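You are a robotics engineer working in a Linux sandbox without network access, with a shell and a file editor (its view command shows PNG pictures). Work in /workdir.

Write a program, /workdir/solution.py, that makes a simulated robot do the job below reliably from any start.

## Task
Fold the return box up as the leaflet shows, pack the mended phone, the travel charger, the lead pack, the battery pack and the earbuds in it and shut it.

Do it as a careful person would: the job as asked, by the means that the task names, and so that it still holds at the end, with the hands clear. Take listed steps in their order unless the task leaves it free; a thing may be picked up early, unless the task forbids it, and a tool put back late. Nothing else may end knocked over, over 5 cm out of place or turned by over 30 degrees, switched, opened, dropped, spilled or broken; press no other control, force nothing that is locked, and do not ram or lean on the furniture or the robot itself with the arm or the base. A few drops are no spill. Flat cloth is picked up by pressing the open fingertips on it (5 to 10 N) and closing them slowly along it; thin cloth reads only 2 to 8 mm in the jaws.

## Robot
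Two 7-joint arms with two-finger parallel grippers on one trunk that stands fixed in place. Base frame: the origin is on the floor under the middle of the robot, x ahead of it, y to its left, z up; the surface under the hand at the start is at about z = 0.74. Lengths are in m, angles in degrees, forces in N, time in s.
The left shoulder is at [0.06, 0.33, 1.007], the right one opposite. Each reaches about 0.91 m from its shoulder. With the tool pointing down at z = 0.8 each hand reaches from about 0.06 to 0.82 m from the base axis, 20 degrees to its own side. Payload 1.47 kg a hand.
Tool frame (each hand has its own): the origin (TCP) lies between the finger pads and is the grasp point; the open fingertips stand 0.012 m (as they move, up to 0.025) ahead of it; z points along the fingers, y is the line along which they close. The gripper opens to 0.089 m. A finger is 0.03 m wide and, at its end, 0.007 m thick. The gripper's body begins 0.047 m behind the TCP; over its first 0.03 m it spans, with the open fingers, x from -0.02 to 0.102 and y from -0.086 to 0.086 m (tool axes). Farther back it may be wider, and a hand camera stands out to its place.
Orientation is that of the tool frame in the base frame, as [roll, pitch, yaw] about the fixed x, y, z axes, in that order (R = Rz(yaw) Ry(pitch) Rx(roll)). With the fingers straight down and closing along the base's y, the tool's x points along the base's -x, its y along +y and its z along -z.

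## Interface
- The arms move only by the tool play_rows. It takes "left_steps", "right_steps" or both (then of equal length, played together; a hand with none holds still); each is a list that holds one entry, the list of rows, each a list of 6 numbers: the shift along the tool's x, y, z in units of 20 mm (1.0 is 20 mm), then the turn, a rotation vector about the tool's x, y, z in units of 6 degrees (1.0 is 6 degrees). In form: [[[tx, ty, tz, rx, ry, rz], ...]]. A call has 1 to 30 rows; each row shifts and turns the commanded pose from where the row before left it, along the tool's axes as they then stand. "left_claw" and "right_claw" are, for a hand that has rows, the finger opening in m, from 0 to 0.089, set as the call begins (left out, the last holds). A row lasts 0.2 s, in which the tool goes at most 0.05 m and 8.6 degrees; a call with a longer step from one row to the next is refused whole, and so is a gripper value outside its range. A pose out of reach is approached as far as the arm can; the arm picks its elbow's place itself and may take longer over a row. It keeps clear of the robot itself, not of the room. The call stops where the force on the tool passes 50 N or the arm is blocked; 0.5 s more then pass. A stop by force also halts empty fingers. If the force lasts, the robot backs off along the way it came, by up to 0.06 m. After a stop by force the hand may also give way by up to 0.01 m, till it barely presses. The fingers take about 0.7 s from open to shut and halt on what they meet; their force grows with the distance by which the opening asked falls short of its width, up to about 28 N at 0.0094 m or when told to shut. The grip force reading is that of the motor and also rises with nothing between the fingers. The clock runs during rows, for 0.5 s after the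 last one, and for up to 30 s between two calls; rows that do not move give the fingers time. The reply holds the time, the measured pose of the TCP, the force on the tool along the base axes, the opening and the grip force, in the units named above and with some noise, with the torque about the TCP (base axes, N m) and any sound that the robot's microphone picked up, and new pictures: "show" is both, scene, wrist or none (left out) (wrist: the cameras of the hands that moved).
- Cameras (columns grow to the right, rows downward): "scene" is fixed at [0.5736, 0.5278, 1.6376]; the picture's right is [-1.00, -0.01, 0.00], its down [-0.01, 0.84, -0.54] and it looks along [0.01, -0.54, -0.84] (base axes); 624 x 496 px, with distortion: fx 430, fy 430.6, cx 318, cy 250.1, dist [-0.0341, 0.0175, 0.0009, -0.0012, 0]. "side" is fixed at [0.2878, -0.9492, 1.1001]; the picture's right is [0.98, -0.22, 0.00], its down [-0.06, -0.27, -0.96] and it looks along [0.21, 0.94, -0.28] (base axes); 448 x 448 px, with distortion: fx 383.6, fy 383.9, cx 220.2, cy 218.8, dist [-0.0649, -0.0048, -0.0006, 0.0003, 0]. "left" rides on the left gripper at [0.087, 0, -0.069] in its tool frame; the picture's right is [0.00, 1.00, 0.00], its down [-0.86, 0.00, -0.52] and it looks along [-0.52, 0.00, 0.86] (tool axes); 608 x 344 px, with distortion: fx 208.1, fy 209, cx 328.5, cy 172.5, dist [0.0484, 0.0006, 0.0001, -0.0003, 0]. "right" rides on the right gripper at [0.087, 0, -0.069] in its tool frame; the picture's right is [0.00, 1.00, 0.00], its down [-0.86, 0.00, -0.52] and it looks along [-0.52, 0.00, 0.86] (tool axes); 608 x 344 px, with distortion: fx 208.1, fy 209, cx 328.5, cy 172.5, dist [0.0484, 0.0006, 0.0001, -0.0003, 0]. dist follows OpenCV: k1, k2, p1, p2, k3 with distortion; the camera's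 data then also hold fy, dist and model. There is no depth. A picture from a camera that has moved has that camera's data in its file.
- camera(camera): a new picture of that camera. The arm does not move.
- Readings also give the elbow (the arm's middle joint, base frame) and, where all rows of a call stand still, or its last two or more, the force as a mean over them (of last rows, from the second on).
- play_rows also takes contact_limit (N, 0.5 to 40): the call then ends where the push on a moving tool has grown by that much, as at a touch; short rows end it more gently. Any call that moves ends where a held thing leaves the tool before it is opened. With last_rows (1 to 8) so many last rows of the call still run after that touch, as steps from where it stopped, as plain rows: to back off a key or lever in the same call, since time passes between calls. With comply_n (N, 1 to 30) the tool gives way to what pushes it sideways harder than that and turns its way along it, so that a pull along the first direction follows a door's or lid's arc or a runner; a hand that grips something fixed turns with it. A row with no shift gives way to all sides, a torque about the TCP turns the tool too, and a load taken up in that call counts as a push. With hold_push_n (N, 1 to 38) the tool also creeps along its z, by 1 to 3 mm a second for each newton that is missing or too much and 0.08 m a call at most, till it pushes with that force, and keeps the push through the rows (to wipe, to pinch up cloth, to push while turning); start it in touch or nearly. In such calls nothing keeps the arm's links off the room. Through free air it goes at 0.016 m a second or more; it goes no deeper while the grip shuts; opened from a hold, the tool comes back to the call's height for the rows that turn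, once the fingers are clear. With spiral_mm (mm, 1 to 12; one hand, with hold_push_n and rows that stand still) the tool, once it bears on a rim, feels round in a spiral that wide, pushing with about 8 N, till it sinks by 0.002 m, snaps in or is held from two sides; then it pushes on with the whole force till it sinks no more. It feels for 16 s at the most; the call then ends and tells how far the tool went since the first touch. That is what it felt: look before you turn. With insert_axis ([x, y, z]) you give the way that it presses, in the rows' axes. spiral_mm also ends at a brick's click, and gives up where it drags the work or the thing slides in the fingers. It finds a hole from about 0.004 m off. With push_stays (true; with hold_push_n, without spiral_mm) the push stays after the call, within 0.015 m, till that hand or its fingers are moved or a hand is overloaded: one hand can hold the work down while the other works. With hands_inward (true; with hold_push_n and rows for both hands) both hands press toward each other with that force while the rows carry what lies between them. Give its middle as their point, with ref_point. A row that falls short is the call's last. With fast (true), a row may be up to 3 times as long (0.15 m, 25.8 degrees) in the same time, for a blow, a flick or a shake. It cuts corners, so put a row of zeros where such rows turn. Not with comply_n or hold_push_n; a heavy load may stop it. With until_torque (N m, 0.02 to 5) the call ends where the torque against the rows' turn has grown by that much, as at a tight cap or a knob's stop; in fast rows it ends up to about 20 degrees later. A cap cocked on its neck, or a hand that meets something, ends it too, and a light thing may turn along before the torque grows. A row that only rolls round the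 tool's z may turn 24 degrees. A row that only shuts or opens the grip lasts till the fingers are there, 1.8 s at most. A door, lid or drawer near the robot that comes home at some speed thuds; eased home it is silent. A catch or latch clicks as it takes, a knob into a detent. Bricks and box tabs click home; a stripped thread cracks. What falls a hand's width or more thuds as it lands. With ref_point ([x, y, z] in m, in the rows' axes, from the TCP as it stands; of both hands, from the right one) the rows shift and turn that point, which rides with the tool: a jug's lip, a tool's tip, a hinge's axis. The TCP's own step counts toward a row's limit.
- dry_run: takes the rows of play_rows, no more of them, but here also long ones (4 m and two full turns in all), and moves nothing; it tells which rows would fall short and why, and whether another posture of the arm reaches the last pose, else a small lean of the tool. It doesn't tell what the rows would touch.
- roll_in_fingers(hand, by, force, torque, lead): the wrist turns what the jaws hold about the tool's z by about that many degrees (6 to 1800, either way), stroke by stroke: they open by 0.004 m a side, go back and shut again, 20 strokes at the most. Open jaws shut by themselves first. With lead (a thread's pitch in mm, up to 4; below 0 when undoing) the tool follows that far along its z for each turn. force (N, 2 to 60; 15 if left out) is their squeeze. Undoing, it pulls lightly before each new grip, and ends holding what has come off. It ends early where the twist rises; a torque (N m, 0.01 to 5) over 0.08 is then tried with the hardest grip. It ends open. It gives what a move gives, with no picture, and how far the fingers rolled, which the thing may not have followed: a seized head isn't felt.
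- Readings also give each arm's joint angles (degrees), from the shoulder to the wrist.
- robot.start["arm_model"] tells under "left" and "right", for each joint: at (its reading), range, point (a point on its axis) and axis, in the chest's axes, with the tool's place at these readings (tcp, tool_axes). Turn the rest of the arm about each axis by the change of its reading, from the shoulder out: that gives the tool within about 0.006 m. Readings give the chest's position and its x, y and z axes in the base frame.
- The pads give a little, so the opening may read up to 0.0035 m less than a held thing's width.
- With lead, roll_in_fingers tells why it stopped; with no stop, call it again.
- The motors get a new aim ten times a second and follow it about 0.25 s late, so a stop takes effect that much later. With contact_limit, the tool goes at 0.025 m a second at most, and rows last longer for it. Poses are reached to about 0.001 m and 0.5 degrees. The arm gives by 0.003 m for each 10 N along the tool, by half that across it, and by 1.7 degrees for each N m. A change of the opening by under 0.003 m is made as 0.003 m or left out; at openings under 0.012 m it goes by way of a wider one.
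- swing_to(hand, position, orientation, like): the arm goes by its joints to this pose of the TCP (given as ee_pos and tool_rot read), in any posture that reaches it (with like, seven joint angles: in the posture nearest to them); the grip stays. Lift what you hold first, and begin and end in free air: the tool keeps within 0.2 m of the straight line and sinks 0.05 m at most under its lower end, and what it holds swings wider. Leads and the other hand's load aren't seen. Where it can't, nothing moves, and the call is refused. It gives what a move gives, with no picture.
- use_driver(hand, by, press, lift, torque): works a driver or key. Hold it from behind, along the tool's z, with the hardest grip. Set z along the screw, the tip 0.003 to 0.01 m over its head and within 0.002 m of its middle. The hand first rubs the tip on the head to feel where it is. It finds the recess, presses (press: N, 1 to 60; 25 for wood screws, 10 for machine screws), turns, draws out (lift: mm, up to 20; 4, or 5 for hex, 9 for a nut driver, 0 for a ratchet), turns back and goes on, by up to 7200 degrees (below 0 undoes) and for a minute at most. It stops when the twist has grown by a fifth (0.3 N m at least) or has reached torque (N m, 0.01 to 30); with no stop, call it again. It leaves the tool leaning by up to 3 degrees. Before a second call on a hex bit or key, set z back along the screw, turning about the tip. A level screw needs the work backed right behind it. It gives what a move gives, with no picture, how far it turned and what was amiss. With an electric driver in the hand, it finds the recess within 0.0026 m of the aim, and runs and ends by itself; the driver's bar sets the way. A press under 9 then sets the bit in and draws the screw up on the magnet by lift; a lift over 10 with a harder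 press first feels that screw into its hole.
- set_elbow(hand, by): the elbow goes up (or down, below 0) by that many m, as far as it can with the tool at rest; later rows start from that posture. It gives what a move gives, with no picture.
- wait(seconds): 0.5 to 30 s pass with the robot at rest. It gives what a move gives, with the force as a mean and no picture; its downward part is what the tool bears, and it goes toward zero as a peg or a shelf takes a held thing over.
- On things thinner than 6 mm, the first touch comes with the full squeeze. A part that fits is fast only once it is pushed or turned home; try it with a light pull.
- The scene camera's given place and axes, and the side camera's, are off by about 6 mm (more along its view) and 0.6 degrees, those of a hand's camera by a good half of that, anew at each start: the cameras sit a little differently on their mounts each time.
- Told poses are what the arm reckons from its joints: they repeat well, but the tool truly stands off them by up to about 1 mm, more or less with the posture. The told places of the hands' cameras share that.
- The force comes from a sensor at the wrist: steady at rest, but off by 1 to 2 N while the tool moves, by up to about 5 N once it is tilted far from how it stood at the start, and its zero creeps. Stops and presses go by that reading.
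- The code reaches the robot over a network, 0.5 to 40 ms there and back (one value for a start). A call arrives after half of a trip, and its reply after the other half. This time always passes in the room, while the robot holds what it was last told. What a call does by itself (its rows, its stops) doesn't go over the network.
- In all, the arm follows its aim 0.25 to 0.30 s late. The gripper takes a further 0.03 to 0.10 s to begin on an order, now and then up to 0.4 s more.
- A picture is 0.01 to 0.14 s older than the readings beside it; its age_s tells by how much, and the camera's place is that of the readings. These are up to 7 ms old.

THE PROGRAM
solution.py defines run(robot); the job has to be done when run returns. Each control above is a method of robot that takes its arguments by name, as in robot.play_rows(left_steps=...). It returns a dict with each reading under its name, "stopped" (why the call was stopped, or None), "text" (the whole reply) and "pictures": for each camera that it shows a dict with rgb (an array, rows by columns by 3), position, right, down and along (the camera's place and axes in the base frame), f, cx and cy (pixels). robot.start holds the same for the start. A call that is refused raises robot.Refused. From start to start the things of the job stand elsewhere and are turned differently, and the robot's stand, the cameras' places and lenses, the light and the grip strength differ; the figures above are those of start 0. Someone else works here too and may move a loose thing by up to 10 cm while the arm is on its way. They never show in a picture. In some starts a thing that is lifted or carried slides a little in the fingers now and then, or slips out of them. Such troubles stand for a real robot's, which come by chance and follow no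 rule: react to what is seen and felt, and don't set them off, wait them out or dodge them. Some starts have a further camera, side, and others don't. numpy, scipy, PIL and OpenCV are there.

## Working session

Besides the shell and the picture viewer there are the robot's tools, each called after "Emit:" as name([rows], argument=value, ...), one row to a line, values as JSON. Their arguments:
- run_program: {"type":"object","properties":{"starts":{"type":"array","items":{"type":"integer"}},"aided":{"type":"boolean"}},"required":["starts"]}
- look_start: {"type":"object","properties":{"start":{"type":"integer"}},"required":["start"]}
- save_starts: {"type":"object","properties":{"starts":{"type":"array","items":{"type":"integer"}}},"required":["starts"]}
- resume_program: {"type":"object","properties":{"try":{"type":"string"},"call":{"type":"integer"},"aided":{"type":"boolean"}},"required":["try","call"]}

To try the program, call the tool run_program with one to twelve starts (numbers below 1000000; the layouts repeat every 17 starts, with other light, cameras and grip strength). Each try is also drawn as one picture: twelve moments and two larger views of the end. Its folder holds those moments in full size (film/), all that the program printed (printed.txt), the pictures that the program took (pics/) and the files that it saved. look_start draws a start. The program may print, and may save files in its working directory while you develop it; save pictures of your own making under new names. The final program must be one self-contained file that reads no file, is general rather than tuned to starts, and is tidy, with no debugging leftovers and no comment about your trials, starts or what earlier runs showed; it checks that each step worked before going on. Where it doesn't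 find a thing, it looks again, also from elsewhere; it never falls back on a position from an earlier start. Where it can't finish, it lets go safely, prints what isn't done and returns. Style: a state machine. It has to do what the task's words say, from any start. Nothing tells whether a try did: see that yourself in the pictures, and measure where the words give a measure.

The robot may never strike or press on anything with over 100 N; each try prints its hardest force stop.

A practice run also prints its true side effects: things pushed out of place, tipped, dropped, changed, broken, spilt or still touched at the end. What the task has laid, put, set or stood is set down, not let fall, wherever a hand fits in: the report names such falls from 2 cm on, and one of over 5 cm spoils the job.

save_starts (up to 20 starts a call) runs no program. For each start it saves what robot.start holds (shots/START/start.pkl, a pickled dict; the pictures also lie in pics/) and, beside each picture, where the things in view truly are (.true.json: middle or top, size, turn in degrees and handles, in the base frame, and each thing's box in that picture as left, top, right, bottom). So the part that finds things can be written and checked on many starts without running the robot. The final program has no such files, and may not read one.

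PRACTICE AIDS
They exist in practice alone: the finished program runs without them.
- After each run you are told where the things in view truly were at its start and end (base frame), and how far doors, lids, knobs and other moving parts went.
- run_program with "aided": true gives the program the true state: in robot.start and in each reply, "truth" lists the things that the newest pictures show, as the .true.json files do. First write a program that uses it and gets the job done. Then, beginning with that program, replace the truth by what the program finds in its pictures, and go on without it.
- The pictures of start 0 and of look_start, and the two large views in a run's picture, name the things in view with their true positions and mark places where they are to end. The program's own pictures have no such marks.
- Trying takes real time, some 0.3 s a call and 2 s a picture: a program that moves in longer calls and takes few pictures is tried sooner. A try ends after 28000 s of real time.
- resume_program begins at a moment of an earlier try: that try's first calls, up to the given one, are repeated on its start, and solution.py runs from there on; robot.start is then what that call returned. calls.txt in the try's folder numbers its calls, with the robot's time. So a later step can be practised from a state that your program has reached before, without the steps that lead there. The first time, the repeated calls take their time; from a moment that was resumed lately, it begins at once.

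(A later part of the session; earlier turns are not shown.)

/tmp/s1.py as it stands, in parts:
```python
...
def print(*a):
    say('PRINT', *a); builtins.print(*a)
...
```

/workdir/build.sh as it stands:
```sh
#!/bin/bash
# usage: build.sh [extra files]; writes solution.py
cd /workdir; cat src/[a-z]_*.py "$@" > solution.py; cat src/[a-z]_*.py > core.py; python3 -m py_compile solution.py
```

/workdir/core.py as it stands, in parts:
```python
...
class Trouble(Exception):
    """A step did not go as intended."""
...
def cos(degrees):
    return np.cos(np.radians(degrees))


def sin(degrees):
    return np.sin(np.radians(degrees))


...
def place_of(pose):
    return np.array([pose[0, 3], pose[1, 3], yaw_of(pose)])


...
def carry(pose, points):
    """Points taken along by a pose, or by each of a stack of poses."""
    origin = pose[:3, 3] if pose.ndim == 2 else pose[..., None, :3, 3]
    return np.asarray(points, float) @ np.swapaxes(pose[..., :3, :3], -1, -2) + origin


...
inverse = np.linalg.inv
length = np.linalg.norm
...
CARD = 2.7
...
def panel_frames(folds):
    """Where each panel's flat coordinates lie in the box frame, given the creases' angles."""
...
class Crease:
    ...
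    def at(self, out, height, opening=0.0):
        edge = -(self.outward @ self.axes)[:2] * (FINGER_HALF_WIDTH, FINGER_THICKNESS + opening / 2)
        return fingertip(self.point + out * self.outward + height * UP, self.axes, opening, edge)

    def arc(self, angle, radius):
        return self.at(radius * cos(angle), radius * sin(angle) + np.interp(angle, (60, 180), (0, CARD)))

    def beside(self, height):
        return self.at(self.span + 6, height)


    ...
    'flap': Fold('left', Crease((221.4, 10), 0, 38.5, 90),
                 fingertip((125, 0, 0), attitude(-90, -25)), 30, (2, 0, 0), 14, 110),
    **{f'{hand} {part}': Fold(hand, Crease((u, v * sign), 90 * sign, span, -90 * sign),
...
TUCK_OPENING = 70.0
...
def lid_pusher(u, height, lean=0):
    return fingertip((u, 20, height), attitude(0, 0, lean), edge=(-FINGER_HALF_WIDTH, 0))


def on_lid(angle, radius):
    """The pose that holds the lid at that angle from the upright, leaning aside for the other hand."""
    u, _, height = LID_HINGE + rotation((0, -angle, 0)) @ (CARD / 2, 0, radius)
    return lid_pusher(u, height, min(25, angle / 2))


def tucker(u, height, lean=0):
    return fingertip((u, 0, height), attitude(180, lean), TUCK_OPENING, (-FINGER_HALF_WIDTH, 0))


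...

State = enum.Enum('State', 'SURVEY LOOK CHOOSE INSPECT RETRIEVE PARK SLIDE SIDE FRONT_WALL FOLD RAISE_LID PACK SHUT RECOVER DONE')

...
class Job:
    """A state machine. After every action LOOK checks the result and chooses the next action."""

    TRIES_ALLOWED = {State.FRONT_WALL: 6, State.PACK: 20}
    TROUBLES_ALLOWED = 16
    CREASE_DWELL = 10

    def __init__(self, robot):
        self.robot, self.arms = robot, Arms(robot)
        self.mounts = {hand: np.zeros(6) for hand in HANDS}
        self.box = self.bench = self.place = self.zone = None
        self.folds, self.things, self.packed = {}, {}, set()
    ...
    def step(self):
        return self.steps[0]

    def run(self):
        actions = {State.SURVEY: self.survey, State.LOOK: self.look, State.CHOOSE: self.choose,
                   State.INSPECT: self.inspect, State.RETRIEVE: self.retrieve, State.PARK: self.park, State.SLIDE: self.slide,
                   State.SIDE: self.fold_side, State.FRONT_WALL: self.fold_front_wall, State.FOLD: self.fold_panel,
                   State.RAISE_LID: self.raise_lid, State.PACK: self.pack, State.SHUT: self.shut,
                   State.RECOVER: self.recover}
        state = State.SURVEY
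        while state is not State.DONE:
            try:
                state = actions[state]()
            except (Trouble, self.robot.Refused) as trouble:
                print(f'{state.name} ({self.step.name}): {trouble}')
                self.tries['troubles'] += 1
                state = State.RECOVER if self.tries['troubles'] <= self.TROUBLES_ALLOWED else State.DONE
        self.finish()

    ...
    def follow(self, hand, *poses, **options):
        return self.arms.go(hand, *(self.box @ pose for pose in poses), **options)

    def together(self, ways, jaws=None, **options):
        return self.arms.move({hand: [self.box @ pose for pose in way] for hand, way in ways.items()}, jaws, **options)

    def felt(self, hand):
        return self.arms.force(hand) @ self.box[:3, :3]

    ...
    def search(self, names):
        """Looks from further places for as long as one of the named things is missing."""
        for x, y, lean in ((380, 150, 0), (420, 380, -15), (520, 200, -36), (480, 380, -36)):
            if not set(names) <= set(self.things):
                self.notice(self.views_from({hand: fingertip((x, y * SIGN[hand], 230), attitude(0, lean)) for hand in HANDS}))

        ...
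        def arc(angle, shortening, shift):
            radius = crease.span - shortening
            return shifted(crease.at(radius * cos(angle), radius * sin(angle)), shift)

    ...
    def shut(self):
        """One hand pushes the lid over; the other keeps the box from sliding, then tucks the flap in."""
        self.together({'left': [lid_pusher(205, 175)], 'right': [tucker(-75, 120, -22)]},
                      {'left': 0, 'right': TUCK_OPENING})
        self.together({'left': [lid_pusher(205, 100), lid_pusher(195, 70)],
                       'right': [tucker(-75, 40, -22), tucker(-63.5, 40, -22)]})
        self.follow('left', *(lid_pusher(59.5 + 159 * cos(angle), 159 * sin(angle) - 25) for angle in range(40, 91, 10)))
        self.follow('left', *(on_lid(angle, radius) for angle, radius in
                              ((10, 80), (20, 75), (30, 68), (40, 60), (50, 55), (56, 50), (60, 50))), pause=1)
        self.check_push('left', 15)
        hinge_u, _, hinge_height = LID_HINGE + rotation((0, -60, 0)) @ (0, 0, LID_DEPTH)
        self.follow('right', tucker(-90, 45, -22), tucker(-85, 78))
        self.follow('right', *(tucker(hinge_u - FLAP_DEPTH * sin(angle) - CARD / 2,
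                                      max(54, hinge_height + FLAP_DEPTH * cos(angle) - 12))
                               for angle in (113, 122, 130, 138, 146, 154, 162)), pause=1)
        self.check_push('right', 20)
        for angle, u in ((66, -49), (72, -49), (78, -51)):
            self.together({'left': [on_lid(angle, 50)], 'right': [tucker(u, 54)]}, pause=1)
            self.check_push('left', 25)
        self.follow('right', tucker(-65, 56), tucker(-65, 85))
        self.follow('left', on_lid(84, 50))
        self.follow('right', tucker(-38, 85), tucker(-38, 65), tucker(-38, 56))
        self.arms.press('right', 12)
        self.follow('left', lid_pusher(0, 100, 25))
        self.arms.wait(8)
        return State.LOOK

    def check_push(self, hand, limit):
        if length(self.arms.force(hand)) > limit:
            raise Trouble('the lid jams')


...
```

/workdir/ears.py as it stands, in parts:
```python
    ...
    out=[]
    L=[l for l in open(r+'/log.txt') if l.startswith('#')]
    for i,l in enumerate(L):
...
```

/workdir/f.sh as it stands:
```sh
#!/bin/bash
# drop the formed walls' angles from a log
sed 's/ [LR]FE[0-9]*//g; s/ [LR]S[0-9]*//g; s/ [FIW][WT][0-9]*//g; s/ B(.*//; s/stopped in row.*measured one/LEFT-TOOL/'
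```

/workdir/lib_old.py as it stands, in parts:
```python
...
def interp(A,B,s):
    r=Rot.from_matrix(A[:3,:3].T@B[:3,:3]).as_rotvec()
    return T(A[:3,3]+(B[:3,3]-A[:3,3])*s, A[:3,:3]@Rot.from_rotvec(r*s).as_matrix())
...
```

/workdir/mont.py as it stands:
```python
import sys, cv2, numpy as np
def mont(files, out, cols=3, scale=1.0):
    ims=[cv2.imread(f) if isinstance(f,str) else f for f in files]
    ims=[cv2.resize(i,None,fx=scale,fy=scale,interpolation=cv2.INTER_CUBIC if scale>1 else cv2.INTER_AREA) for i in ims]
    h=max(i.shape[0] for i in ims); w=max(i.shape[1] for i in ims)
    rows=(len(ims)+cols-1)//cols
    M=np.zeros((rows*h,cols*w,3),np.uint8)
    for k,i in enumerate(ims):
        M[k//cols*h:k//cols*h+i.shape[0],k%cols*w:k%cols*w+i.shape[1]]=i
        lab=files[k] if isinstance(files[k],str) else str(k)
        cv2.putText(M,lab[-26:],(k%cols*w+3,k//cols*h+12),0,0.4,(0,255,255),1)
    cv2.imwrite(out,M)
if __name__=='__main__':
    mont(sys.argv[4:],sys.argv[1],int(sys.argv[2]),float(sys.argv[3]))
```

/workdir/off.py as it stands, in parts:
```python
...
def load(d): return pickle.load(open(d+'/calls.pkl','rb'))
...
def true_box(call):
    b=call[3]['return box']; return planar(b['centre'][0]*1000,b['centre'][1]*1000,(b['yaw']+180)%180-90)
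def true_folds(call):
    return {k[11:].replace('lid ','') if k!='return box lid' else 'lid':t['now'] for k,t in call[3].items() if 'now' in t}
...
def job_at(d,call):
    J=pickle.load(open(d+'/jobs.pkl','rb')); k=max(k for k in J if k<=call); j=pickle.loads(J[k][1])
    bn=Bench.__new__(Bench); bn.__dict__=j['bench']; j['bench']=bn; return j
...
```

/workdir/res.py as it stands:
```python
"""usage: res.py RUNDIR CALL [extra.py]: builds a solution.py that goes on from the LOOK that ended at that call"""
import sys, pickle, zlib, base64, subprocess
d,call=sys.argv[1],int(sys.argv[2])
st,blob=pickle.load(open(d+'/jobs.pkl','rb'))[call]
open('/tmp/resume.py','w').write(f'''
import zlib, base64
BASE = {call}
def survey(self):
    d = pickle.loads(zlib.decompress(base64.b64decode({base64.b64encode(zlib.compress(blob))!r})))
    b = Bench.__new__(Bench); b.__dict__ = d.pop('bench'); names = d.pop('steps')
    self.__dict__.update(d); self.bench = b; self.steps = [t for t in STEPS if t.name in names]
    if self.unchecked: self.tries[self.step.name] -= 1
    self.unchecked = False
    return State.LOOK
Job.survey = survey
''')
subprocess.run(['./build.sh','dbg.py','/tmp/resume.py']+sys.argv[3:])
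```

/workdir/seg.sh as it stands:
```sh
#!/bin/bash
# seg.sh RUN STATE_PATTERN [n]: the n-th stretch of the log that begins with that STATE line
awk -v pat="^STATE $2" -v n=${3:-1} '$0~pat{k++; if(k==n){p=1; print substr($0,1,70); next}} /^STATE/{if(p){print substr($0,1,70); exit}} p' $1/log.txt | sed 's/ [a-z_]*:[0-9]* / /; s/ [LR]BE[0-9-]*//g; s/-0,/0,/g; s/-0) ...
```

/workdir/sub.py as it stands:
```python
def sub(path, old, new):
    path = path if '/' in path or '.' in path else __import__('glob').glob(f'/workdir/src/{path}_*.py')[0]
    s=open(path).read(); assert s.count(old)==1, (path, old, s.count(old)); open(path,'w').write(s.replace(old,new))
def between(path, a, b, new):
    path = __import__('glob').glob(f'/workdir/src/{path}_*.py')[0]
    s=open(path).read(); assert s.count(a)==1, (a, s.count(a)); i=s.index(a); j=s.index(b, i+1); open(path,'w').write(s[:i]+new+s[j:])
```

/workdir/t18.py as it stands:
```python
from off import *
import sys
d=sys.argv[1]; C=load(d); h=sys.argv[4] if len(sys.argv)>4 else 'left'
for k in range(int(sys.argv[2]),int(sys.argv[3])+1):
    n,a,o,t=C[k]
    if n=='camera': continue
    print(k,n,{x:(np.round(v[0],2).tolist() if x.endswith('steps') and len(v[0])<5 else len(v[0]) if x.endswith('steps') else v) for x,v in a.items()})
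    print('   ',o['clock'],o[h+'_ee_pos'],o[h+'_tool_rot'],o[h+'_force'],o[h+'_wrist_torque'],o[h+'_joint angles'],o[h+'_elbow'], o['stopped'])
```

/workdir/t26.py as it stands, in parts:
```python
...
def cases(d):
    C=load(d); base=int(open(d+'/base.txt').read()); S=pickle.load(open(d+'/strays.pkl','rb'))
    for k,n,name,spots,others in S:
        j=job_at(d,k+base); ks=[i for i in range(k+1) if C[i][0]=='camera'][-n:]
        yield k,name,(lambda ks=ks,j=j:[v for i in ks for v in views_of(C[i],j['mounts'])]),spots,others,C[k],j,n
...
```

```bash
cd /workdir && cat > t40.py <<'E'
from off import *
import sys,re
for d in sys.argv[1:]:
    try: L=open(d+'/log.txt').read()
    except: continue
    m=re.search(r'^STATE SHUT.* call (\d+)',L,re.M)
    if not m: continue
    k0=int(m.group(1)); base=int(open(d+'/base.txt').read()) if glob.glob(d+'/base.txt') else 0
    C=load(d); j=job_at(d,k0); B=j['box']; out=[]
    for k in range(k0+2,k0+13):
        if k-base>=len(C): break
        c=C[k-base]; T=true_box(c); f=true_folds(c)
        du=place_of(inverse(B)@T)[0]
        fr=panel_frames(f); e=carry(fr['flap'],[259.8,0,CARD/2])
        if k==k0+2: out.append(f"F{f['flap']:.0f} du{du:.1f}")
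        if k in(k0+4,k0+5): out.append(f"{du:.1f}")
        if k0+6<=k<=k0+9: out.append(f"[{du:.1f} e{e[0]:.1f},{e[2]:.0f}]")
        if k==k0+11: out.append(f"L{f['lid']:.0f}")
    print(d[5:].replace('_start',' '),*out)
E
python3 t40.py runs/065_* runs/063_* runs/057_* runs/054_* 2>&1 | head -40
```

```text
065 119 F55 du1.2 1.0 1.2 [1.2 e-48.3,72] [1.2 e-48.9,68] [1.2 e-48.7,55] [1.2 e-51.1,42] L82
065 120 F49 du0.1 0.1 0.1 [0.1 e-48.6,75] [0.1 e-48.9,72] [0.1 e-49.3,59] [0.1 e-51.9,44] L83
065 121 F50 du1.2 0.3 0.3 [0.3 e-48.7,72] [0.3 e-49.2,70] [0.3 e-49.9,61] [0.3 e-51.9,44] L82
065 123 F54 du0.5 0.5 0.5 [1.5 e-49.2,72] [1.5 e-49.7,68] [1.5 e-49.8,57] [1.5 e-51.9,42] L82
065 124 F50 du1.5 0.2 0.2 [0.2 e-49.0,72] [0.2 e-49.2,69] [0.2 e-49.7,63] [0.2 e-52.0,45] L83
065 125 F43 du0.4 0.4 0.4 [0.4 e-51.2,78] [1.3 e-51.4,75] [1.3 e-51.9,72] [1.3 e-52.9,51] L74
063 122 F54 du0.1 0.1 0.1 [-0.8 e-49.1,71] [0.1 e-49.4,68] [0.1 e-48.9,56] [0.1 e-51.9,42] L84
063 127 F51 du1.0 1.0 -0.0 [-0.0 e-49.5,74] [1.0 e-50.2,69] [1.0 e-49.8,55] [1.0 e-51.9,41] L84
063 129 F52 du0.9 0.9 0.9 [0.9 e-48.6,68] [0.9 e-48.6,66] [0.9 e-48.9,58] [0.9 e-51.9,42] L84
063 130 F56 du0.6 0.6 0.6 [0.6 e-48.4,70] [0.6 e-48.9,67] [0.6 e-48.7,58] [0.6 e-51.8,42] L83
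063 131 F50 du-0.4 -0.4 -0.4 [-0.4 e-48.7,75] [-0.4 e-49.0,73] [-0.4 e-49.1,65] [-0.4 e-51.8,46] L83
063 132 F49 du1.3 1.3 0.3 [0.3 e-49.3,76] [0.3 e-49.2,73] [0.3 e-48.9,57] [0.3 e-50.7,42] L83
057 102 F57 du0.4 1.4 1.4 [1.4 e-49.0,69] [1.4 e-49.6,64] [1.4 e-48.4,52] [1.4 e-51.8,39] L83
057 116 F56 du1.5 0.5 0.5 [0.5 e-48.5,65] [0.5 e-48.7,61] [0.5 e-48.7,49] [0.5 e-51.8,38] L84
057 117 F56 du0.1 0.1 -0.9 [-0.9 e-48.3,76] [-0.9 e-48.2,72] [0.1 e-48.6,63] [0.1 e-50.9,46] L81
057 118 F54 du1.0 1.0 1.0 [1.0 e-48.7,74] [1.0 e-49.2,71] [1.0 e-49.7,59] [1.0 e-52.0,44] L81
054 107 F56 du1.5 0.6 -0.7 [-0.7 e-48.3,72] [-0.7 e-48.0,69] [0.3 e-48.2,64] [0.3 e-50.5,45] L82
054 108 F55 du0.9 -0.3 -0.3 [-0.3 e-47.7,72] [-0.3 e-48.4,68] [-0.3 e-48.7,57] [-0.3 e-51.5,42] L76
054 111 F55 du-0.2 -0.2 -1.2 [-1.2 e-46.8,76] [-1.2 e-47.3,73] [-1.2 e-47.3,61] [-1.2 e-49.4,46] L82
054 112 F53 du0.6 -0.4 -0.4 [-0.4 e-48.8,72] [-0.4 e-49.1,69] [-0.4 e-48.6,58] [-0.4 e-51.9,43] L82
```

```bash
cd /workdir && for r in 065_start125 065_start124 065_start119; do W=230 ./seg.sh runs/$r "FOLD flap" 1 | ./f.sh | sed 's/ [LR]LW[0-9]*//g' | tail -14 | head -9| cut -c1-150; echo; done;  W=230 ./seg.sh runs/054_start108 "SHUT" 1 | ./f.sh | cut -c1-130 | sed -n 5,16p
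```

```text
#200 373s L(263,11,1.2) F(9,-3,0) | LF2
#201 374s L(263,11,1.5) F(11,-1,0) | LF3
#202 376s L(262,11,2.0) F(13,-2,0) | LF3
#203 377s L(262,11,2.0) F(12,0,0) | LF3
#204 378s L(255,11,22.5) F(11,1,2) | LF36
#205 380s L(272,10,2.4) F(0,0,0) | LF14
#206 383s L(239,12,35.9) F(7,0,6) | LF66
#207 384s L(225,11,39.1) F(5,3,11) | LF88
#208 385s L(246,11,75.2) F(0,0,0) | LF43

#243 456s L(274,10,-0.1) F(0,0,1) |
#244 457s L(274,10,-0.2) F(1,0,3) |
#245 459s L(265,10,2.1) F(12,-2,0) | LF3
#246 460s L(265,10,2.6) F(13,-1,0) | LF4
#247 462s L(257,10,23.3) F(10,0,2) | LF37
#248 463s L(273,11,2.0) F(0,0,1) | LF14
#249 466s L(239,12,34.3) F(6,1,5) | LF75
#250 467s L(222,11,31.8) F(4,1,3) | LF103
#251 469s L(247,11,75.0) F(0,0,0) | LF50

#185 353s L(273,11,0.1) F(0,1,0) |
#186 355s L(265,11,2.9) F(11,-2,0) | LF4
#187 356s L(265,12,2.9) F(13,-2,0) | LF4
#188 357s L(265,12,2.9) F(14,0,0) | LF4
#189 359s L(257,11,24.0) F(11,1,2) | LF38
#190 361s L(273,11,1.9) F(0,0,0) | LF14
#191 363s L(236,11,31.8) F(4,0,2) | LF89
#192 365s L(222,11,29.4) F(4,-1,0) | LF112
#193 366s L(247,11,74.8) F(0,0,0) | LF55

#310 556s L(36,20,77.2) F(2,-1,3) | LLW90 BW90 L57 LF55
#311 557s R(-99,0,77.6) F(0,0,0) w69.9 | LLW90 BW90 L58 LF55
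#312 559s R(-65,0,55.6) F(-3,0,0) w69.9 | LLW90 BW90 L58 LF101
#313 560s L(35,20,74.6) F(3,1,9) R(-65,-1,52.4) F(-4,0,-2) w69.9 | LLW90 BW89 L62 LF100
#314 561s L(33,20,69.8) F(3,0,9) R(-66,-1,52.1) F(-3,0,-2) w69.9 | LLW90 BW90 L66 LF103
#315 562s L(31,20,63.8) F(3,0,7) R(-67,-1,52.8) F(-4,0,-2) w69.9 | LLW90 BW90 L74 LF99
#316 563s R(-80,0,84.3) F(0,0,0) w69.9 | LLW90 BW90 L75 LF98
#317 564s L(30,20,61.6) F(1,2,13) | LLW90 BW90 L76 LF98
#318 565s R(-53,0,56.2) F(0,0,1) w70.5 | LLW90 BW90 L87 LF92
#319 567s R(-52,0,49.6) F(-2,-1,13) w72.0 | LLW90 BW87 L93 LF87
#320 568s L(17,21,99.3) F(5,0,-2) | BW87 L93 LF87
#321 577s L(16,22,99.3) F(5,1,-2) R(-52,0,49.8) F(-4,-1,11) w71.2 | BW87 L93 LF87
```

```bash
cd /workdir && W=230 ./seg.sh runs/065_start125 "FOLD flap" 1 | sed 's/ [LR]LW[0-9]*//g; s/ [LR]FE[0-9]*//g; s/ [LR]S[0-9]*//g; s/ [FIW][WT][0-9]*//g' | cut -c1-150; grep "track flap" runs/065_*/log.txt | cut -c1-100; python3 t18.py runs/065_start125 205 207 | cut -c1-260; cat > t41.py <<'E'
import sys,re,glob
for d in sys.argv[1:]:
    L=open(d+'/log.txt').read().split('\n'); out=[]; st=None
    for i,l in enumerate(L):
        m=re.match(r'STATE (FOLD|SIDE) (\w+ ?\w*) call',l)
        if m: st=m.group(2)
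        elif l.startswith('STATE'): st=None
        if st and l.startswith('#') and ' bend:' in l:
            key={'flap':'LF','left wing':'LLW','right wing':'RLW','left side':'LS','right side':'RS'}[st]
            a=re.search(r' '+key+r'(\d+)',l.split('|')[-1]); p=re.search(r'[LR]\((.*?)\) F\((.*?)\)',l)
            if a and 55<int(a.group(1)) and st not in [o[0] for o in out]:
                out.append((st,f"{key}{a.group(1)} z{float(p.group(1).split(',')[2]):.0f} Fz{p.group(2).split(',')[2]}"))
    print(d[5:].replace('_start',' '),' | '.join(o[1] for o in out))
E
python3 t41.py runs/065_* runs/063_* runs/057_*
```

```text
STATE FOLD flap call 191 358s [446.1  20.7  16.1]   [[-6, -18, 35, 140
#192 364s L(272,11,29.1) F(0,0,0) R(126,2,4.8) F(1,1,3) | B(446,22,16)
#193 366s R(127,3,3.2) F(-6,-2,29) | B(448,23,16)
  track flap err [ 2.7  2.  -0.6] {} 
#196 368s L(272,10,2.7) F(0,0,0) | B(448,23,16)
#197 369s L(272,11,2.8) F(0,0,0) | B(448,23,16)
#198 370s L(272,10,0.0) F(0,0,0) | B(448,23,16)
#199 372s L(272,10,-0.1) F(0,0,3) | B(448,23,16)
#200 373s L(263,11,1.2) F(9,-3,0) | LF2 B(448,23,16)
#201 374s L(263,11,1.5) F(11,-1,0) | LF3 B(448,23,16)
#202 376s L(262,11,2.0) F(13,-2,0) | LF3 B(448,23,16)
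#203 377s L(262,11,2.0) F(12,0,0) | LF3 B(448,23,16)
#204 378s L(255,11,22.5) F(11,1,2) | LF36 B(448,23,16)
#205 380s L(272,10,2.4) F(0,0,0) | LF14 B(448,23,16)
#206 383s L(239,12,35.9) F(7,0,6) | LF66 B(448,23,16)
#207 384s L(225,11,39.1) F(5,3,11) | LF88 B(448,23,16)
#208 385s L(246,11,75.2) F(0,0,0) | LF43 B(448,23,16)
#209 387s L(246,10,164.7) F(0,0,0) R(121,-2,142.4) F(0,0,0) | LF43 B(445,21,16)
#210 390s L(51,121,189.9) F(0,0,0) R(50,-120,191.2) F(0,0,0) | B(445,21,16)
  locate flap err [ 0.5 -0.3 -0. ] {} 
  things {'mend': '1,1', 'trav': '2,1', 'earb': '2,0', 'batt': '1,0', 'lead': '2,1'}
STATE PARK raising the lid call 212 390s [445.5  20.8  16. ] -> [445.5
runs/065_start119/log.txt:  track flap err [-0.6  0.8  0.1] {} 
runs/065_start120/log.txt:  track flap err [ 2.1  0.8 -0.1] {} 
runs/065_start121/log.txt:  track flap err [-0.2  2.6 -0.3] {} 
runs/065_start123/log.txt:  track flap err [ 1.3  3.4 -0.8] {} 
runs/065_start124/log.txt:  track flap err [ 0.6 -1.   0.2] {} 
runs/065_start125/log.txt:  track flap err [ 2.7  2.  -0.6] {} 
205 play_rows {'left_steps': 5}
    380.0 [0.7095, 0.1082, 0.7668] [-180.0, 0.0, 105.6] [-0.1, -0.2, 0.0] [0.04, 0.0, 0.0] [6.5, 60.0, 22.0, 61.8, -21.6, 61.9, 134.0] [0.334, 0.2789, 1.1111] None
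206 play_rows {'left_steps': 10}
    382.6 [0.6767, 0.1004, 0.8003] [179.0, 0.2, 105.8] [6.8, 2.3, 5.8] [0.09, -0.14, -0.01] [3.9, 49.8, 24.6, 75.6, -22.4, 58.3, 138.0] [0.3132, 0.2911, 1.16] None
207 play_rows {'left_steps': [[0.0, -0.35, -0.05, 0.0, 0.0, 0.0], [0.0, -0.2, 0.02, 0.0, 0.0, 0.0], [0.0, -0.17, 0.04, 0.0, 0.0, 0.0], [-0.0, 0.0, 0.0, 0.0, 0.0, 0.0]]}
    383.9 [0.6633, 0.0964, 0.8035] [179.1, 0.2, 105.9] [3.6, 3.9, 10.9] [0.1, 0.0, 0.0] [3.6, 47.2, 24.9, 79.8, -22.1, 56.9, 139.2] [0.306, 0.2921, 1.1712] None
065 119 LS81 z38 Fz0 | RS82 z38 Fz-1 | LLW81 z30 Fz1 | RLW81 z30 Fz1 | LF89 z32 Fz2
065 120 LS84 z38 Fz-0 | RS81 z38 Fz1 | LLW81 z28 Fz1 | RLW78 z30 Fz1 | LF73 z35 Fz4
065 121 LS83 z37 Fz-1 | RS84 z40 Fz2 | LLW78 z30 Fz2 | RLW83 z30 Fz2 | LF75 z34 Fz5
065 123 LS84 z37 Fz1 | RS85 z38 Fz-1 | LLW84 z28 Fz0 | RLW84 z30 Fz0 | LF60 z24 Fz2
065 124 LS83 z39 Fz1 | RS80 z38 Fz1 | LLW82 z31 Fz2 | RLW78 z29 Fz2 | LF75 z34 Fz5
065 125 LS82 z38 Fz2 | RS82 z38 Fz1 | LLW83 z30 Fz1 | RLW79 z29 Fz2 | LF66 z36 Fz6
063 122 LS83 z38 Fz-0 | RS82 z39 Fz1 | LLW83 z31 Fz1 | RLW82 z29 Fz1 | LF86 z31 Fz1
063 127 LS80 z38 Fz1 | RS84 z38 Fz-1 | LLW81 z29 Fz1 | RLW80 z29 Fz1 | LF74 z35 Fz5
063 129 LS81 z39 Fz1 | RS84 z38 Fz-0 | LLW83 z28 Fz1 | RLW82 z30 Fz2 | LF80 z33 Fz4
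063 130 LS83 z38 Fz0 | RS85 z37 Fz-0 | LLW81 z30 Fz2 | RLW81 z30 Fz2 | LF73 z23 Fz-1
063 131 LS81 z37 Fz1 | RS84 z38 Fz-0 | LLW80 z29 Fz2 | RLW83 z30 Fz1 | LF74 z34 Fz6
063 132 LS85 z38 Fz-0 | RS84 z37 Fz-0 | LLW82 z30 Fz0 | RLW80 z28 Fz1 | LF74 z34 Fz4
057 102 LS84 z38 Fz-2 | RS84 z38 Fz-1 | LLW81 z30 Fz1 | RLW82 z28 Fz1 | LF91 z30 Fz2
057 114 LS83 z37 Fz-0 | RS87 z38 Fz-1 | LLW83 z30 Fz1 | RLW84 z29 Fz-1 | LF88 z32 Fz2
057 115 LS85 z38 Fz-0 | RS80 z38 Fz1
057 116 LS84 z38 Fz-1 | RS85 z38 Fz0 | LLW82 z30 Fz2 | RLW82 z29 Fz-0 | LF90 z32 Fz2
057 117 LS86 z38 Fz0 | RS85 z38 Fz-0 | LLW83 z30 Fz2 | RLW82 z29 Fz2 | LF90 z31 Fz2
057 118 LS82 z38 Fz2 | RS84 z39 Fz0 | LLW82 z29 Fz1 | RLW83 z31 Fz1 | LF58 z23 Fz3
```

```bash
cd /workdir && python3 - <<'E'
from sub import *
between('h', "            self.follow(hand, *(crease.at(span * cos(angle) - np.interp(angle, (45, 90), (5, 0)),", "            if length(self.felt(hand) - zero) > 1.2:",
"""            self.follow(hand, *(crease.arc(angle, span, np.interp(angle, (45, 90), (5, 0)),
                                           np.interp(angle, (30, 82), (16, 10)))
                                for angle in (15, 22, 30, 38, 48, 58, 70, 82)), pause=2)
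""")
between('f', "    def arc(self, angle, radius):", "    def beside(self, height):",
"""    def arc(self, angle, radius, inset=0.0, drop=None):
        if drop is not None:
            return self.at(radius * cos(angle) - inset, max(1.5, radius * sin(angle) - drop))
        return self.at(radius * cos(angle), radius * sin(angle) + np.interp(angle, (60, 180), (0, CARD)))

""")
E
printf '\n\nSTEPS[6:] = []\n' > exp/flap.py; python3 res.py runs/065_start125 191 exp/flap.py
```

```text
(no output)
```

Emit:
resume_program(try="065_start125", call=191, aided=true)

```text
start 125: the program ran to its end; ended at 397 s after 26 calls; force stops 0; side effects: none; picture: runs/066_start125/film.png
truly, at the start (base frame, m): return box middle [0.506, -0.004, 0.741], turned -81.0 degrees; mended phone middle [0.641, 0.231, 0.748], turned 93.0 degrees; return box inside top [0.508, -0.004, 0.743], turned -81.0 degrees; travel charger middle [0.473, 0.28, 0.751], turned -98.0 degrees; lead pack middle [0.447, -0.226, 0.75], turned 107.0 degrees; battery pack middle [0.618, -0.249, 0.748], turned -139.0 degrees; earbuds middle [0.469, -0.313, 0.751], turned -166.0 degrees; return box left back ear middle [0.567, 0.143, 0.741], turned to 0.0 degrees (shut 90.0, open 0.0); return box left lid wing middle [0.651, 0.146, 0.741], turned to 0.0 degrees (shut 90.0, open 0.0); return box left side middle [0.484, 0.129, 0.741], turned to 0.0 degrees (shut 90.0, open 0.0); power bank sleeve middle [0.63, 0.425, 0.781], turned -90.0 degrees; power bank lid middle [0.54, 0.425, 0.751], turned -90.0 degrees; return box lid middle [0.669, 0.023, 0.741], turned to -0.0 degrees (shut 90.0, open 0.0); return box back wall middle [0.59, 0.01, 0.741], turned to -0.0 degrees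 (shut 90.0, open 0.0); return box left front ear middle [0.398, 0.115, 0.741], turned to -0.0 degrees (shut 90.0, open 0.0); return box lid flap middle [0.744, 0.035, 0.741], turned to 0.0 degrees (shut 90.0, open 0.0)
truly, at the end (base frame, m): return box middle [0.446, 0.021, 0.742], turned -74.0 degrees; mended phone middle [0.641, 0.231, 0.748], turned 93.0 degrees; return box inside top [0.448, 0.021, 0.743], turned -74.0 degrees; travel charger middle [0.473, 0.28, 0.751], turned -98.0 degrees; lead pack middle [0.501, -0.399, 0.75], turned 107.0 degrees; battery pack middle [0.618, -0.249, 0.748], turned -139.0 degrees; earbuds middle [0.469, -0.313, 0.751], turned -166.0 degrees; shallow cell frame middle [0.453, 0.425, 0.746], turned -90.0 degrees; return box left side middle [0.415, 0.128, 0.765], turned to 90.1 degrees (shut 90.0, open 0.0); return box left back ear middle [0.482, 0.12, 0.765], turned to 83.1 degrees (shut 90.0, open 0.0); power bank lid middle [0.54, 0.425, 0.751], turned -90.0 degrees; return box left front ear middle [0.367, 0.084, 0.765], turned to 89.6 degrees (shut 90.0, open 0.0); return box right front ear middle [0.413, -0.074, 0.765], turned to 89.6 degrees (shut 90.0, open 0.0); return box right side middle [0.477, -0.086, 0.765], turned to 90.1 degrees (shut 90.0, open 0.0); return box left lid wing middle [0.578, 0.169, 0.759], turned to 94.8 degrees (shut 90.0, open 0.0); power bank sleeve middle [0.63, 0.425, 0.781], turned -90.0 degrees
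truly, parts that move: return box left back ear turns from 90 (shut) to 0 (open) degrees: 0 at the start, -52.5 to 144.2 on the way, 83.1 at the end; return box left lid wing turns from 90 (shut) to 0 (open) degrees: 0 at the start, 0 to 158.8 on the way, 94.8 at the end; return box left side turns from 90 (shut) to 0 (open) degrees: 0 at the start, 0 to 152.8 on the way, 90.1 at the end; return box lid turns from 90 (shut) to 0 (open) degrees: -0 at the start, -0 to 0.2 on the way, 0.1 at the end; return box back wall turns from 90 (shut) to 0 (open) degrees: -0 at the start, -0.2 to 0.2 on the way, -0.1 at the end; return box left front ear turns from 90 (shut) to 0 (open) degrees: -0 at the start, -52.6 to 150 on the way, 89.6 at the end; return box lid flap turns from 90 (shut) to 0 (open) degrees: 0 at the start, 0 to 98.4 on the way, 48.4 at the end; return box right front ear turns from 90 (shut) to 0 (open) degrees: -0 at the start, -51.7 to 149.2 on the way, 89.6 at the end
```

```bash
cd /workdir && W=230 ./seg.sh runs/066_start125 "FOLD flap" 1 | sed 's/ [LR]LW[0-9]*//g; s/ [LR]FE[0-9]*//g; s/ [LR]S[0-9]*//g; s/ [FIW][WT][0-9]*//g' | cut -c1-150 | sed -n 3,18p
```

```text
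#197 368s R(127,2,3.2) F(-7,-3,29) | B(448,23,16)
  track flap err [ 3.   1.3 -0.5] {} 
#200 370s L(272,10,3.2) F(0,0,0) | B(448,23,16)
#201 371s L(272,10,3.3) F(0,0,0) | B(448,23,16)
#202 372s L(273,11,0.0) F(0,0,1) | B(448,23,16)
#203 374s L(273,11,-0.1) F(0,0,3) | B(448,23,16)
#204 375s L(263,11,1.2) F(9,-3,0) | LF2 B(448,23,16)
#205 376s L(263,11,1.0) F(12,-3,0) | LF2 B(448,23,16)
#206 378s L(263,11,1.0) F(12,0,0) | LF2 B(448,23,16)
#207 379s L(263,11,1.8) F(14,-2,0) | LF3 B(448,23,16)
#208 381s L(255,11,23.3) F(12,1,3) | LF37 B(448,23,16)
#209 382s L(273,11,2.2) F(0,0,0) | LF14 B(448,23,16)
#210 385s L(238,11,32.9) F(6,0,4) | LF71 B(448,23,16)
#211 386s L(221,10,32.7) F(3,0,3) | LF98 B(448,23,16)
#212 388s L(246,10,75.8) F(0,0,0) | LF48 B(448,23,16)
#213 389s L(246,10,164.0) F(0,0,0) R(119,-2,143.2) F(0,0,0) | LF48 B(446,21,16)
```

```bash
cd /workdir && python3 - <<'E'
from sub import *
between('h', "            self.follow(hand, *(crease.arc(angle, span, np.interp(angle, (45, 90), (5, 0)),", "            if length(self.felt(hand) - zero) > 1.2:",
"""            self.follow(hand, *(crease.under(angle) for angle in (15, 22, 30, 38, 48, 58, 70, 82)), pause=2)
""")
between('f', "    def arc(self, angle, radius, inset=0.0, drop=None):", "    def beside(self, height):",
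"""    def arc(self, angle, radius):
        return self.at(radius * cos(angle), radius * sin(angle) + np.interp(angle, (60, 180), (0, CARD)))

    def under(self, angle):
        \"\"\"The pose in which the finger's back bears on the edge of the panel at that angle.\"\"\"
        return self.at(self.span * cos(angle) - np.interp(angle, (45, 90), (5, 0)),
                       max(1.5, self.span * sin(angle) - np.interp(angle, (30, 82), (16, 10))))

""")
sub('f', "(2, 0, 0), 14, 110)", "(2, 0, 0), 14, 113)")
sub('h', """        self.follow('left', on_lid(84, 50))
""", """        self.follow('left', on_lid(84, 50), pause=1)
        self.check_push('left', 11)
""")
E
python3 res.py runs/065_start125 321
```

```text
(no output)
```

Emit:
resume_program(try="065_start125", call=321, aided=true)

```text
start 125: the program ran to its end; ended at 729 s after 80 calls; force stops 0; side effects: none; picture: runs/067_start125/film.png
truly, at the start (base frame, m): return box middle [0.506, -0.004, 0.741], turned -81.0 degrees; mended phone middle [0.641, 0.231, 0.748], turned 93.0 degrees; return box inside top [0.508, -0.004, 0.743], turned -81.0 degrees; travel charger middle [0.473, 0.28, 0.751], turned -98.0 degrees; lead pack middle [0.447, -0.226, 0.75], turned 107.0 degrees; battery pack middle [0.618, -0.249, 0.748], turned -139.0 degrees; earbuds middle [0.469, -0.313, 0.751], turned -166.0 degrees; return box left back ear middle [0.567, 0.143, 0.741], turned to 0.0 degrees (shut 90.0, open 0.0); return box left lid wing middle [0.651, 0.146, 0.741], turned to 0.0 degrees (shut 90.0, open 0.0); return box left side middle [0.484, 0.129, 0.741], turned to 0.0 degrees (shut 90.0, open 0.0); power bank sleeve middle [0.63, 0.425, 0.781], turned -90.0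 degrees; power bank lid middle [0.54, 0.425, 0.751], turned -90.0 degrees; return box lid middle [0.669, 0.023, 0.741], turned to -0.0 degrees (shut 90.0, open 0.0); return box back wall middle [0.59, 0.01, 0.741], turned to -0.0 degrees (shut 90.0, open 0.0); return box left front ear middle [0.398, 0.115, 0.741], turned to -0.0 degrees (shut 90.0, open 0.0); return box lid flap middle [0.744, 0.035, 0.741], turned to 0.0 degrees (shut 90.0, open 0.0)
truly, at the end (base frame, m): return box middle [0.417, 0.013, 0.741], turned -70.0 degrees; mended phone middle [0.446, 0.022, 0.751], turned 20.0 degrees; travel charger middle [0.387, 0.037, 0.754], turned -70.0 degrees; lead pack middle [0.446, -0.063, 0.753], turned 19.0 degrees; battery pack middle [0.391, 0.089, 0.751], turned -160.0 degrees; earbuds middle [0.407, -0.023, 0.754], turned 110.0 degrees; return box left lid wing middle [0.384, 0.115, 0.791], turned to 89.9 degrees (shut 90.0, open 0.0); shallow cell frame middle [0.453, 0.425, 0.746], turned -90.0 degrees; return box left side middle [0.379, 0.118, 0.765], turned to 89.4 degrees (shut 90.0, open 0.0); return box left back ear middle [0.443, 0.113, 0.765], turned to 89.2 degrees (shut 90.0, open 0.0); return box right lid wing middle [0.456, -0.086, 0.791], turned to 92.1 degrees (shut 90.0, open 0.0); power bank lid middle [0.54, 0.425, 0.751], turned -90.0 degrees; return box right side middle [0.454, -0.092, 0.765], turned to 89.6 degrees (shut 90.0, open 0.0); power bank sleeve middle [0.63, 0.425, 0.781], turned -90.0 degrees; return box lid middle [0.428, 0.017, 0.807], turned to 75.9 degrees (shut 90.0, open 0.0); return box lid flap middle [0.372, -0.003, 0.807], turned to 89.9 degrees (shut 90.0, open 0.0)
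truly, parts that move: return box left back ear turns from 90 (shut) to 0 (open) degrees: 0 at the start, 0 to 90 on the way, 89.2 at the end; return box left lid wing turns from 90 (shut) to 0 (open) degrees: 0 at the start, 0 to 94.8 on the way, 89.9 at the end; return box left side turns from 90 (shut) to 0 (open) degrees: 0 at the start, 0 to 90.1 on the way, 89.4 at the end; return box lid turns from 90 (shut) to 0 (open) degrees: -0 at the start, -0.1 to 76.1 on the way, 75.9 at the end; return box back wall turns from 90 (shut) to 0 (open) degrees: -0 at the start, -0.2 to 90.5 on the way, 85.3 at the end; return box left front ear turns from 90 (shut) to 0 (open) degrees: -0 at the start, -0 to -0 on the way, -0 at the end; return box lid flap turns from 90 (shut) to 0 (open) degrees: 0 at the start, 0 to 95.1 on the way, 89.9 at the end; return box right back ear turns from 90 (shut) to 0 (open) degrees: 83.7 at the start, 83.6 to 89.2 on the way, 89.2 at the end
SHUT (shutting the lid): the lid jams
SHUT (shutting the lid): the lid jams
SHUT (shutting the lid): the lid jams
SHUT (shutting the lid): the lid jams
Not done: shutting the lid
```

```bash
cd /workdir && W=200 ./seg.sh runs/067_start125 "SHUT" 1 | sed 's/ [LR]LW[0-9]*//g; s/ [LR]FE[0-9]*//g; s/ [LR]S[0-9]*//g; s/ FW[0-9]*//g' | cut -c1-140 | sed -n 7,20p;  W=200 ./seg.sh runs/067_start125 "SHUT" 2 | sed 's/ [LR]LW[0-9]*//g; s/ [LR]FE[0-9]*//g; s/ [LR]S[0-9]*//g; s/ FW[0-9]*//g' | cut -c1-140
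```

```text
#331 607s R(-67,0,55.2) F(-5,1,0) w70.3 | LF91 L57 WT90 IW89 BW88 B(445,20,17)
#332 608s L(37,19,77.4) F(5,1,11) R(-67,0,51.8) F(-6,1,-2) w70.0 | LF92 L59 WT90 IW89 BW88 B(445,20,17)
#333 609s L(37,19,75.9) F(6,1,16) R(-68,0,50.4) F(-6,-1,-4) w69.6 | LF92 L61 WT90 IW89 BW88 B(445,20,17)
#334 610s L(34,19,68.7) F(4,1,10) R(-69,0,50.7) F(-4,-1,-3) w70.0 | LF94 L69 WT90 IW89 BW88 B(445,20,17)
#335 611s R(-80,0,85.0) F(0,0,0) w70.0 | LF95 L71 WT90 IW89 BW89 B(445,20,17)
#336 612s L(33,19,65.7) F(4,3,17) | LF92 L74 WT90 IW89 BW87 B(445,20,17)
PRINT SHUT (shutting the lid): the lid jams
#337 613s R(-80,0,87.5) F(0,0,0) w78.0 | LF92 L74 WT90 IW89 BW87 B(445,20,17)
#338 615s R(-80,0,179.1) F(0,0,0) w78.0 | LF92 L74 WT90 IW89 BW87 B(445,20,17)
#339 616s L(27,19,159.3) F(0,0,0) | LF53 L49 WT90 IW89 BW60 B(433,16,18)
#340 617s L(28,18,165.1) F(0,-1,1) R(-80,0,178.5) F(0,0,0) w78.0 | LF53 L47 WT90 IW89 BW58 B(433,16,18)
#341 623s L(50,120,190.1) F(0,0,0) R(50,-119,189.6) F(0,0,0) | LF53 L41 BW49 B(433,16,18)
  locate shutting the lid err [-1.1  0.  -0.3] {'flap': (22, 53), 'lid': (0, 41), 'back wall': (79, 49)} 
  things {'mend': '2,0', 'trav': '3,0', 'earb': '1,0', 'lead': '2,1', 'batt': '1,0'}
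STATE SHUT shutting the lid call 343 623s [432.   15.7  17.7]   [[-6, 
#344 630s L(220,20,174.5) F(0,0,0) R(-89,0,113.9) F(0,0,0) w70.0 | LF53 L41 WT90 IW89 B(433,16,18)
#345 631s L(209,20,69.5) F(0,0,0) R(-77,0,33.9) F(0,0,1) w70.0 | LF53 L41 WT90 IW89 BW49 B(433,16,18)
#346 633s L(74,20,133.2) F(0,0,0) | LF53 L45 WT90 IW89 BW62 B(433,16,18)
#347 635s L(34,20,74.8) F(0,0,2) | LF52 L70 WT90 IW89 BW85 B(433,16,18)
#348 636s R(-100,0,78.1) F(0,-1,0) w70.0 | LF52 L69 WT90 IW89 BW85 B(433,16,18)
#349 639s R(-65,0,54.7) F(-3,0,0) w70.0 | LF92 L69 WT90 IW89 BW84 B(433,16,18)
#350 640s L(34,20,73.8) F(3,0,6) R(-66,0,51.9) F(-4,0,-2) w70.0 | LF92 L70 WT90 IW89 BW84 B(433,16,18)
#351 640s L(32,19,69.6) F(3,2,9) R(-66,-1,50.8) F(-4,0,-3) w70.0 | LF93 L74 WT90 IW89 BW85 B(433,15,18)
#352 641s L(31,19,67.3) F(2,3,14) R(-66,0,53.2) F(-2,-1,0) w70.0 | LF91 L76 WT90 IW89 BW85 B(433,15,18)
#353 642s R(-80,0,85.6) F(0,0,0) w70.0 | LF91 L76 WT90 IW89 BW85 B(433,15,18)
#354 643s L(31,19,67.0) F(1,6,25) | LF91 L76 WT90 IW89 BW85 B(433,15,18)
PRINT SHUT (shutting the lid): the lid jams
#355 645s R(-80,0,87.5) F(0,0,0) w78.0 | LF91 L76 WT91 IW89 BW85 B(433,15,18)
#356 646s R(-80,0,178.3) F(0,0,0) w78.0 | LF90 L76 WT91 IW89 BW85 B(433,15,18)
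#357 648s L(27,19,158.1) F(0,-1,0) | LF90 L76 WT91 IW89 BW85 B(427,15,19)
#358 649s L(27,19,165.2) F(0,0,0) R(-80,0,178.0) F(0,0,0) w78.0 | LF90 L76 WT91 IW89 BW85 B(427,15,19)
#359 654s L(50,120,189.4) F(0,0,0) R(50,-120,190.1) F(0,0,0) | LF90 L76 BW85 B(427,15,19)
  locate shutting the lid err [-6.8 -0.6 -0.1] {} 
  things {'mend': '8,0', 'trav': '9,0', 'earb': '8,0', 'lead': '6,1', 'batt': '7,0'}
STATE SHUT shutting the lid call 361 654s [420.8  12.2  18.9]   [[-30,
```

```bash
cd /workdir && python3 - <<'E'
from sub import *
sub('h', "for angle in (113, 122, 130, 138, 146, 154, 162)), pause=1)", "for angle in (113, 122, 131, 140, 149, 158, 168)), pause=1)")
sub('h', "for angle, u in ((66, -49), (72, -49), (78, -51)):", "for angle, u in ((66, -45), (72, -45), (78, -47)):")
sub('h', """        self.follow('left', on_lid(84, 50), pause=1)
        self.check_push('left', 11)
""", """        if self.follow('left', on_lid(84, 50), contact_limit=7):
            raise Trouble('the flap has caught on the front wall')
""")
sub('h', """tucks the flap in.\"\"\"
""", """tucks the flap in.\"\"\"
        if self.folds.get('lid', 0) > 60 and self.tries[self.step.name] % 2 == 0:
            return State.FREE_FLAP
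""")
sub('h', """    def check_push(self""", """    def free_flap(self):
        \"\"\"Pushes a caught flap off the front wall while the other hand backs the box, so that the lid springs up.\"\"\"
        self.together({'left': [lid_pusher(85, 130), lid_pusher(85, 20), lid_pusher(64, 20)],
                       'right': [tucker(-75, 130), tucker(-75, 54)]}, {'left': 0, 'right': TUCK_OPENING})
        self.follow('right', tucker(-41, 54), tucker(-43, 66), tucker(-75, 80), step=8)
        self.follow('left', lid_pusher(150, 20), lid_pusher(205, 60), step=20)
        return State.LOOK

    def check_push(self""")
sub('h', "State.SHUT: self.shut,\n                   State.RECOVER", "State.SHUT: self.shut,\n                   State.FREE_FLAP: self.free_flap, State.RECOVER")
sub('h', "TRIES_ALLOWED = {State.FRONT_WALL: 6, State.PACK: 20}", "TRIES_ALLOWED = {State.FRONT_WALL: 6, State.PACK: 20, State.SHUT: 7}")
sub('f', "PACK SHUT RECOVER DONE", "PACK SHUT FREE_FLAP RECOVER DONE")
E
python3 res.py runs/065_start125 321
```

```text
(no output)
```

Emit:
resume_program(try="065_start125", call=321, aided=true)

```text
start 125: the program ran to its end; ended at 636 s after 25 calls; force stops 0; side effects: none; picture: runs/068_start125/film.png
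truly, at the start (base frame, m): return box middle [0.506, -0.004, 0.741], turned -81.0 degrees; mended phone middle [0.641, 0.231, 0.748], turned 93.0 degrees; return box inside top [0.508, -0.004, 0.743], turned -81.0 degrees; travel charger middle [0.473, 0.28, 0.751], turned -98.0 degrees; lead pack middle [0.447, -0.226, 0.75], turned 107.0 degrees; battery pack middle [0.618, -0.249, 0.748], turned -139.0 degrees; earbuds middle [0.469, -0.313, 0.751], turned -166.0 degrees; return box left back ear middle [0.567, 0.143, 0.741], turned to 0.0 degrees (shut 90.0, open 0.0); return box left lid wing middle [0.651, 0.146, 0.741], turned to 0.0 degrees (shut 90.0, open 0.0); return box left side middle [0.484, 0.129, 0.741], turned to 0.0 degrees (shut 90.0, open 0.0); power bank sleeve middle [0.63, 0.425, 0.781], turned -90.0 degrees; power bank lid middle [0.54, 0.425, 0.751], turned -90.0 degrees; return box lid middle [0.669, 0.023, 0.741], turned to -0.0 degrees (shut 90.0, open 0.0); return box back wall middle [0.59, 0.01, 0.741], turned to -0.0 degrees (shut 90.0, open 0.0); return box left front ear middle [0.398, 0.115, 0.741], turned to -0.0 degrees (shut 90.0, open 0.0); return box lid flap middle [0.744, 0.035, 0.741], turned to 0.0 degrees (shut 90.0, open 0.0)
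truly, at the end (base frame, m): return box middle [0.443, 0.019, 0.741], turned -73.0 degrees; mended phone middle [0.474, 0.027, 0.751], turned 17.0 degrees; return box inside top [0.445, 0.02, 0.743], turned -73.0 degrees; battery pack middle [0.422, 0.096, 0.751], turned -163.0 degrees; shallow cell frame middle [0.453, 0.425, 0.746], turned -90.0 degrees; return box left lid wing middle [0.417, 0.123, 0.771], turned to 89.9 degrees (shut 90.0, open 0.0); return box left side middle [0.412, 0.126, 0.765], turned to 89.4 degrees (shut 90.0, open 0.0); return box left back ear middle [0.475, 0.118, 0.765], turned to 89.4 degrees (shut 90.0, open 0.0); power bank lid middle [0.54, 0.425, 0.751], turned -90.0 degrees; return box right side middle [0.475, -0.088, 0.765], turned to 89.6 degrees (shut 90.0, open 0.0); return box right lid wing middle [0.478, -0.081, 0.771], turned to 93.5 degrees (shut 90.0, open 0.0); power bank sleeve middle [0.63, 0.425, 0.781], turned -90.0 degrees; return box lid middle [0.45, 0.021, 0.788], turned to 92.8 degrees (shut 90.0, open 0.0); return box wall top middle [0.387, 0.002, 0.789], turned to 90.5 degrees (shut 90.0, open 0.0); return box back wall middle [0.503, 0.037, 0.765], turned to 87.3 degrees (shut 90.0, open 0.0); return box right back ear middle [0.524, -0.046, 0.765], turned to 89.4 degrees (shut 90.0, open 0.0)
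truly, parts that move: return box left back ear turns from 90 (shut) to 0 (open) degrees: 0 at the start, 0 to 90 on the way, 89.4 at the end; return box left lid wing turns from 90 (shut) to 0 (open) degrees: 0 at the start, 0 to 89.9 on the way, 89.9 at the end; return box left side turns from 90 (shut) to 0 (open) degrees: 0 at the start, 0 to 89.4 on the way, 89.4 at the end; return box lid turns from 90 (shut) to 0 (open) degrees: -0 at the start, -0 to 92.8 on the way, 92.8 at the end; return box back wall turns from 90 (shut) to 0 (open) degrees: -0 at the start, -0 to 90.5 on the way, 87.3 at the end; return box left front ear turns from 90 (shut) to 0 (open) degrees: -0 at the start, -0 to -0 on the way, -0 at the end; return box lid flap turns from 90 (shut) to 0 (open) degrees: 0 at the start, 0 to 105.1 on the way, 86.7 at the end; return box right lid wing turns from 90 (shut) to 0 (open) degrees: 93.8 at the start, 93.5 to 93.8 on the way, 93.5 at the end
```

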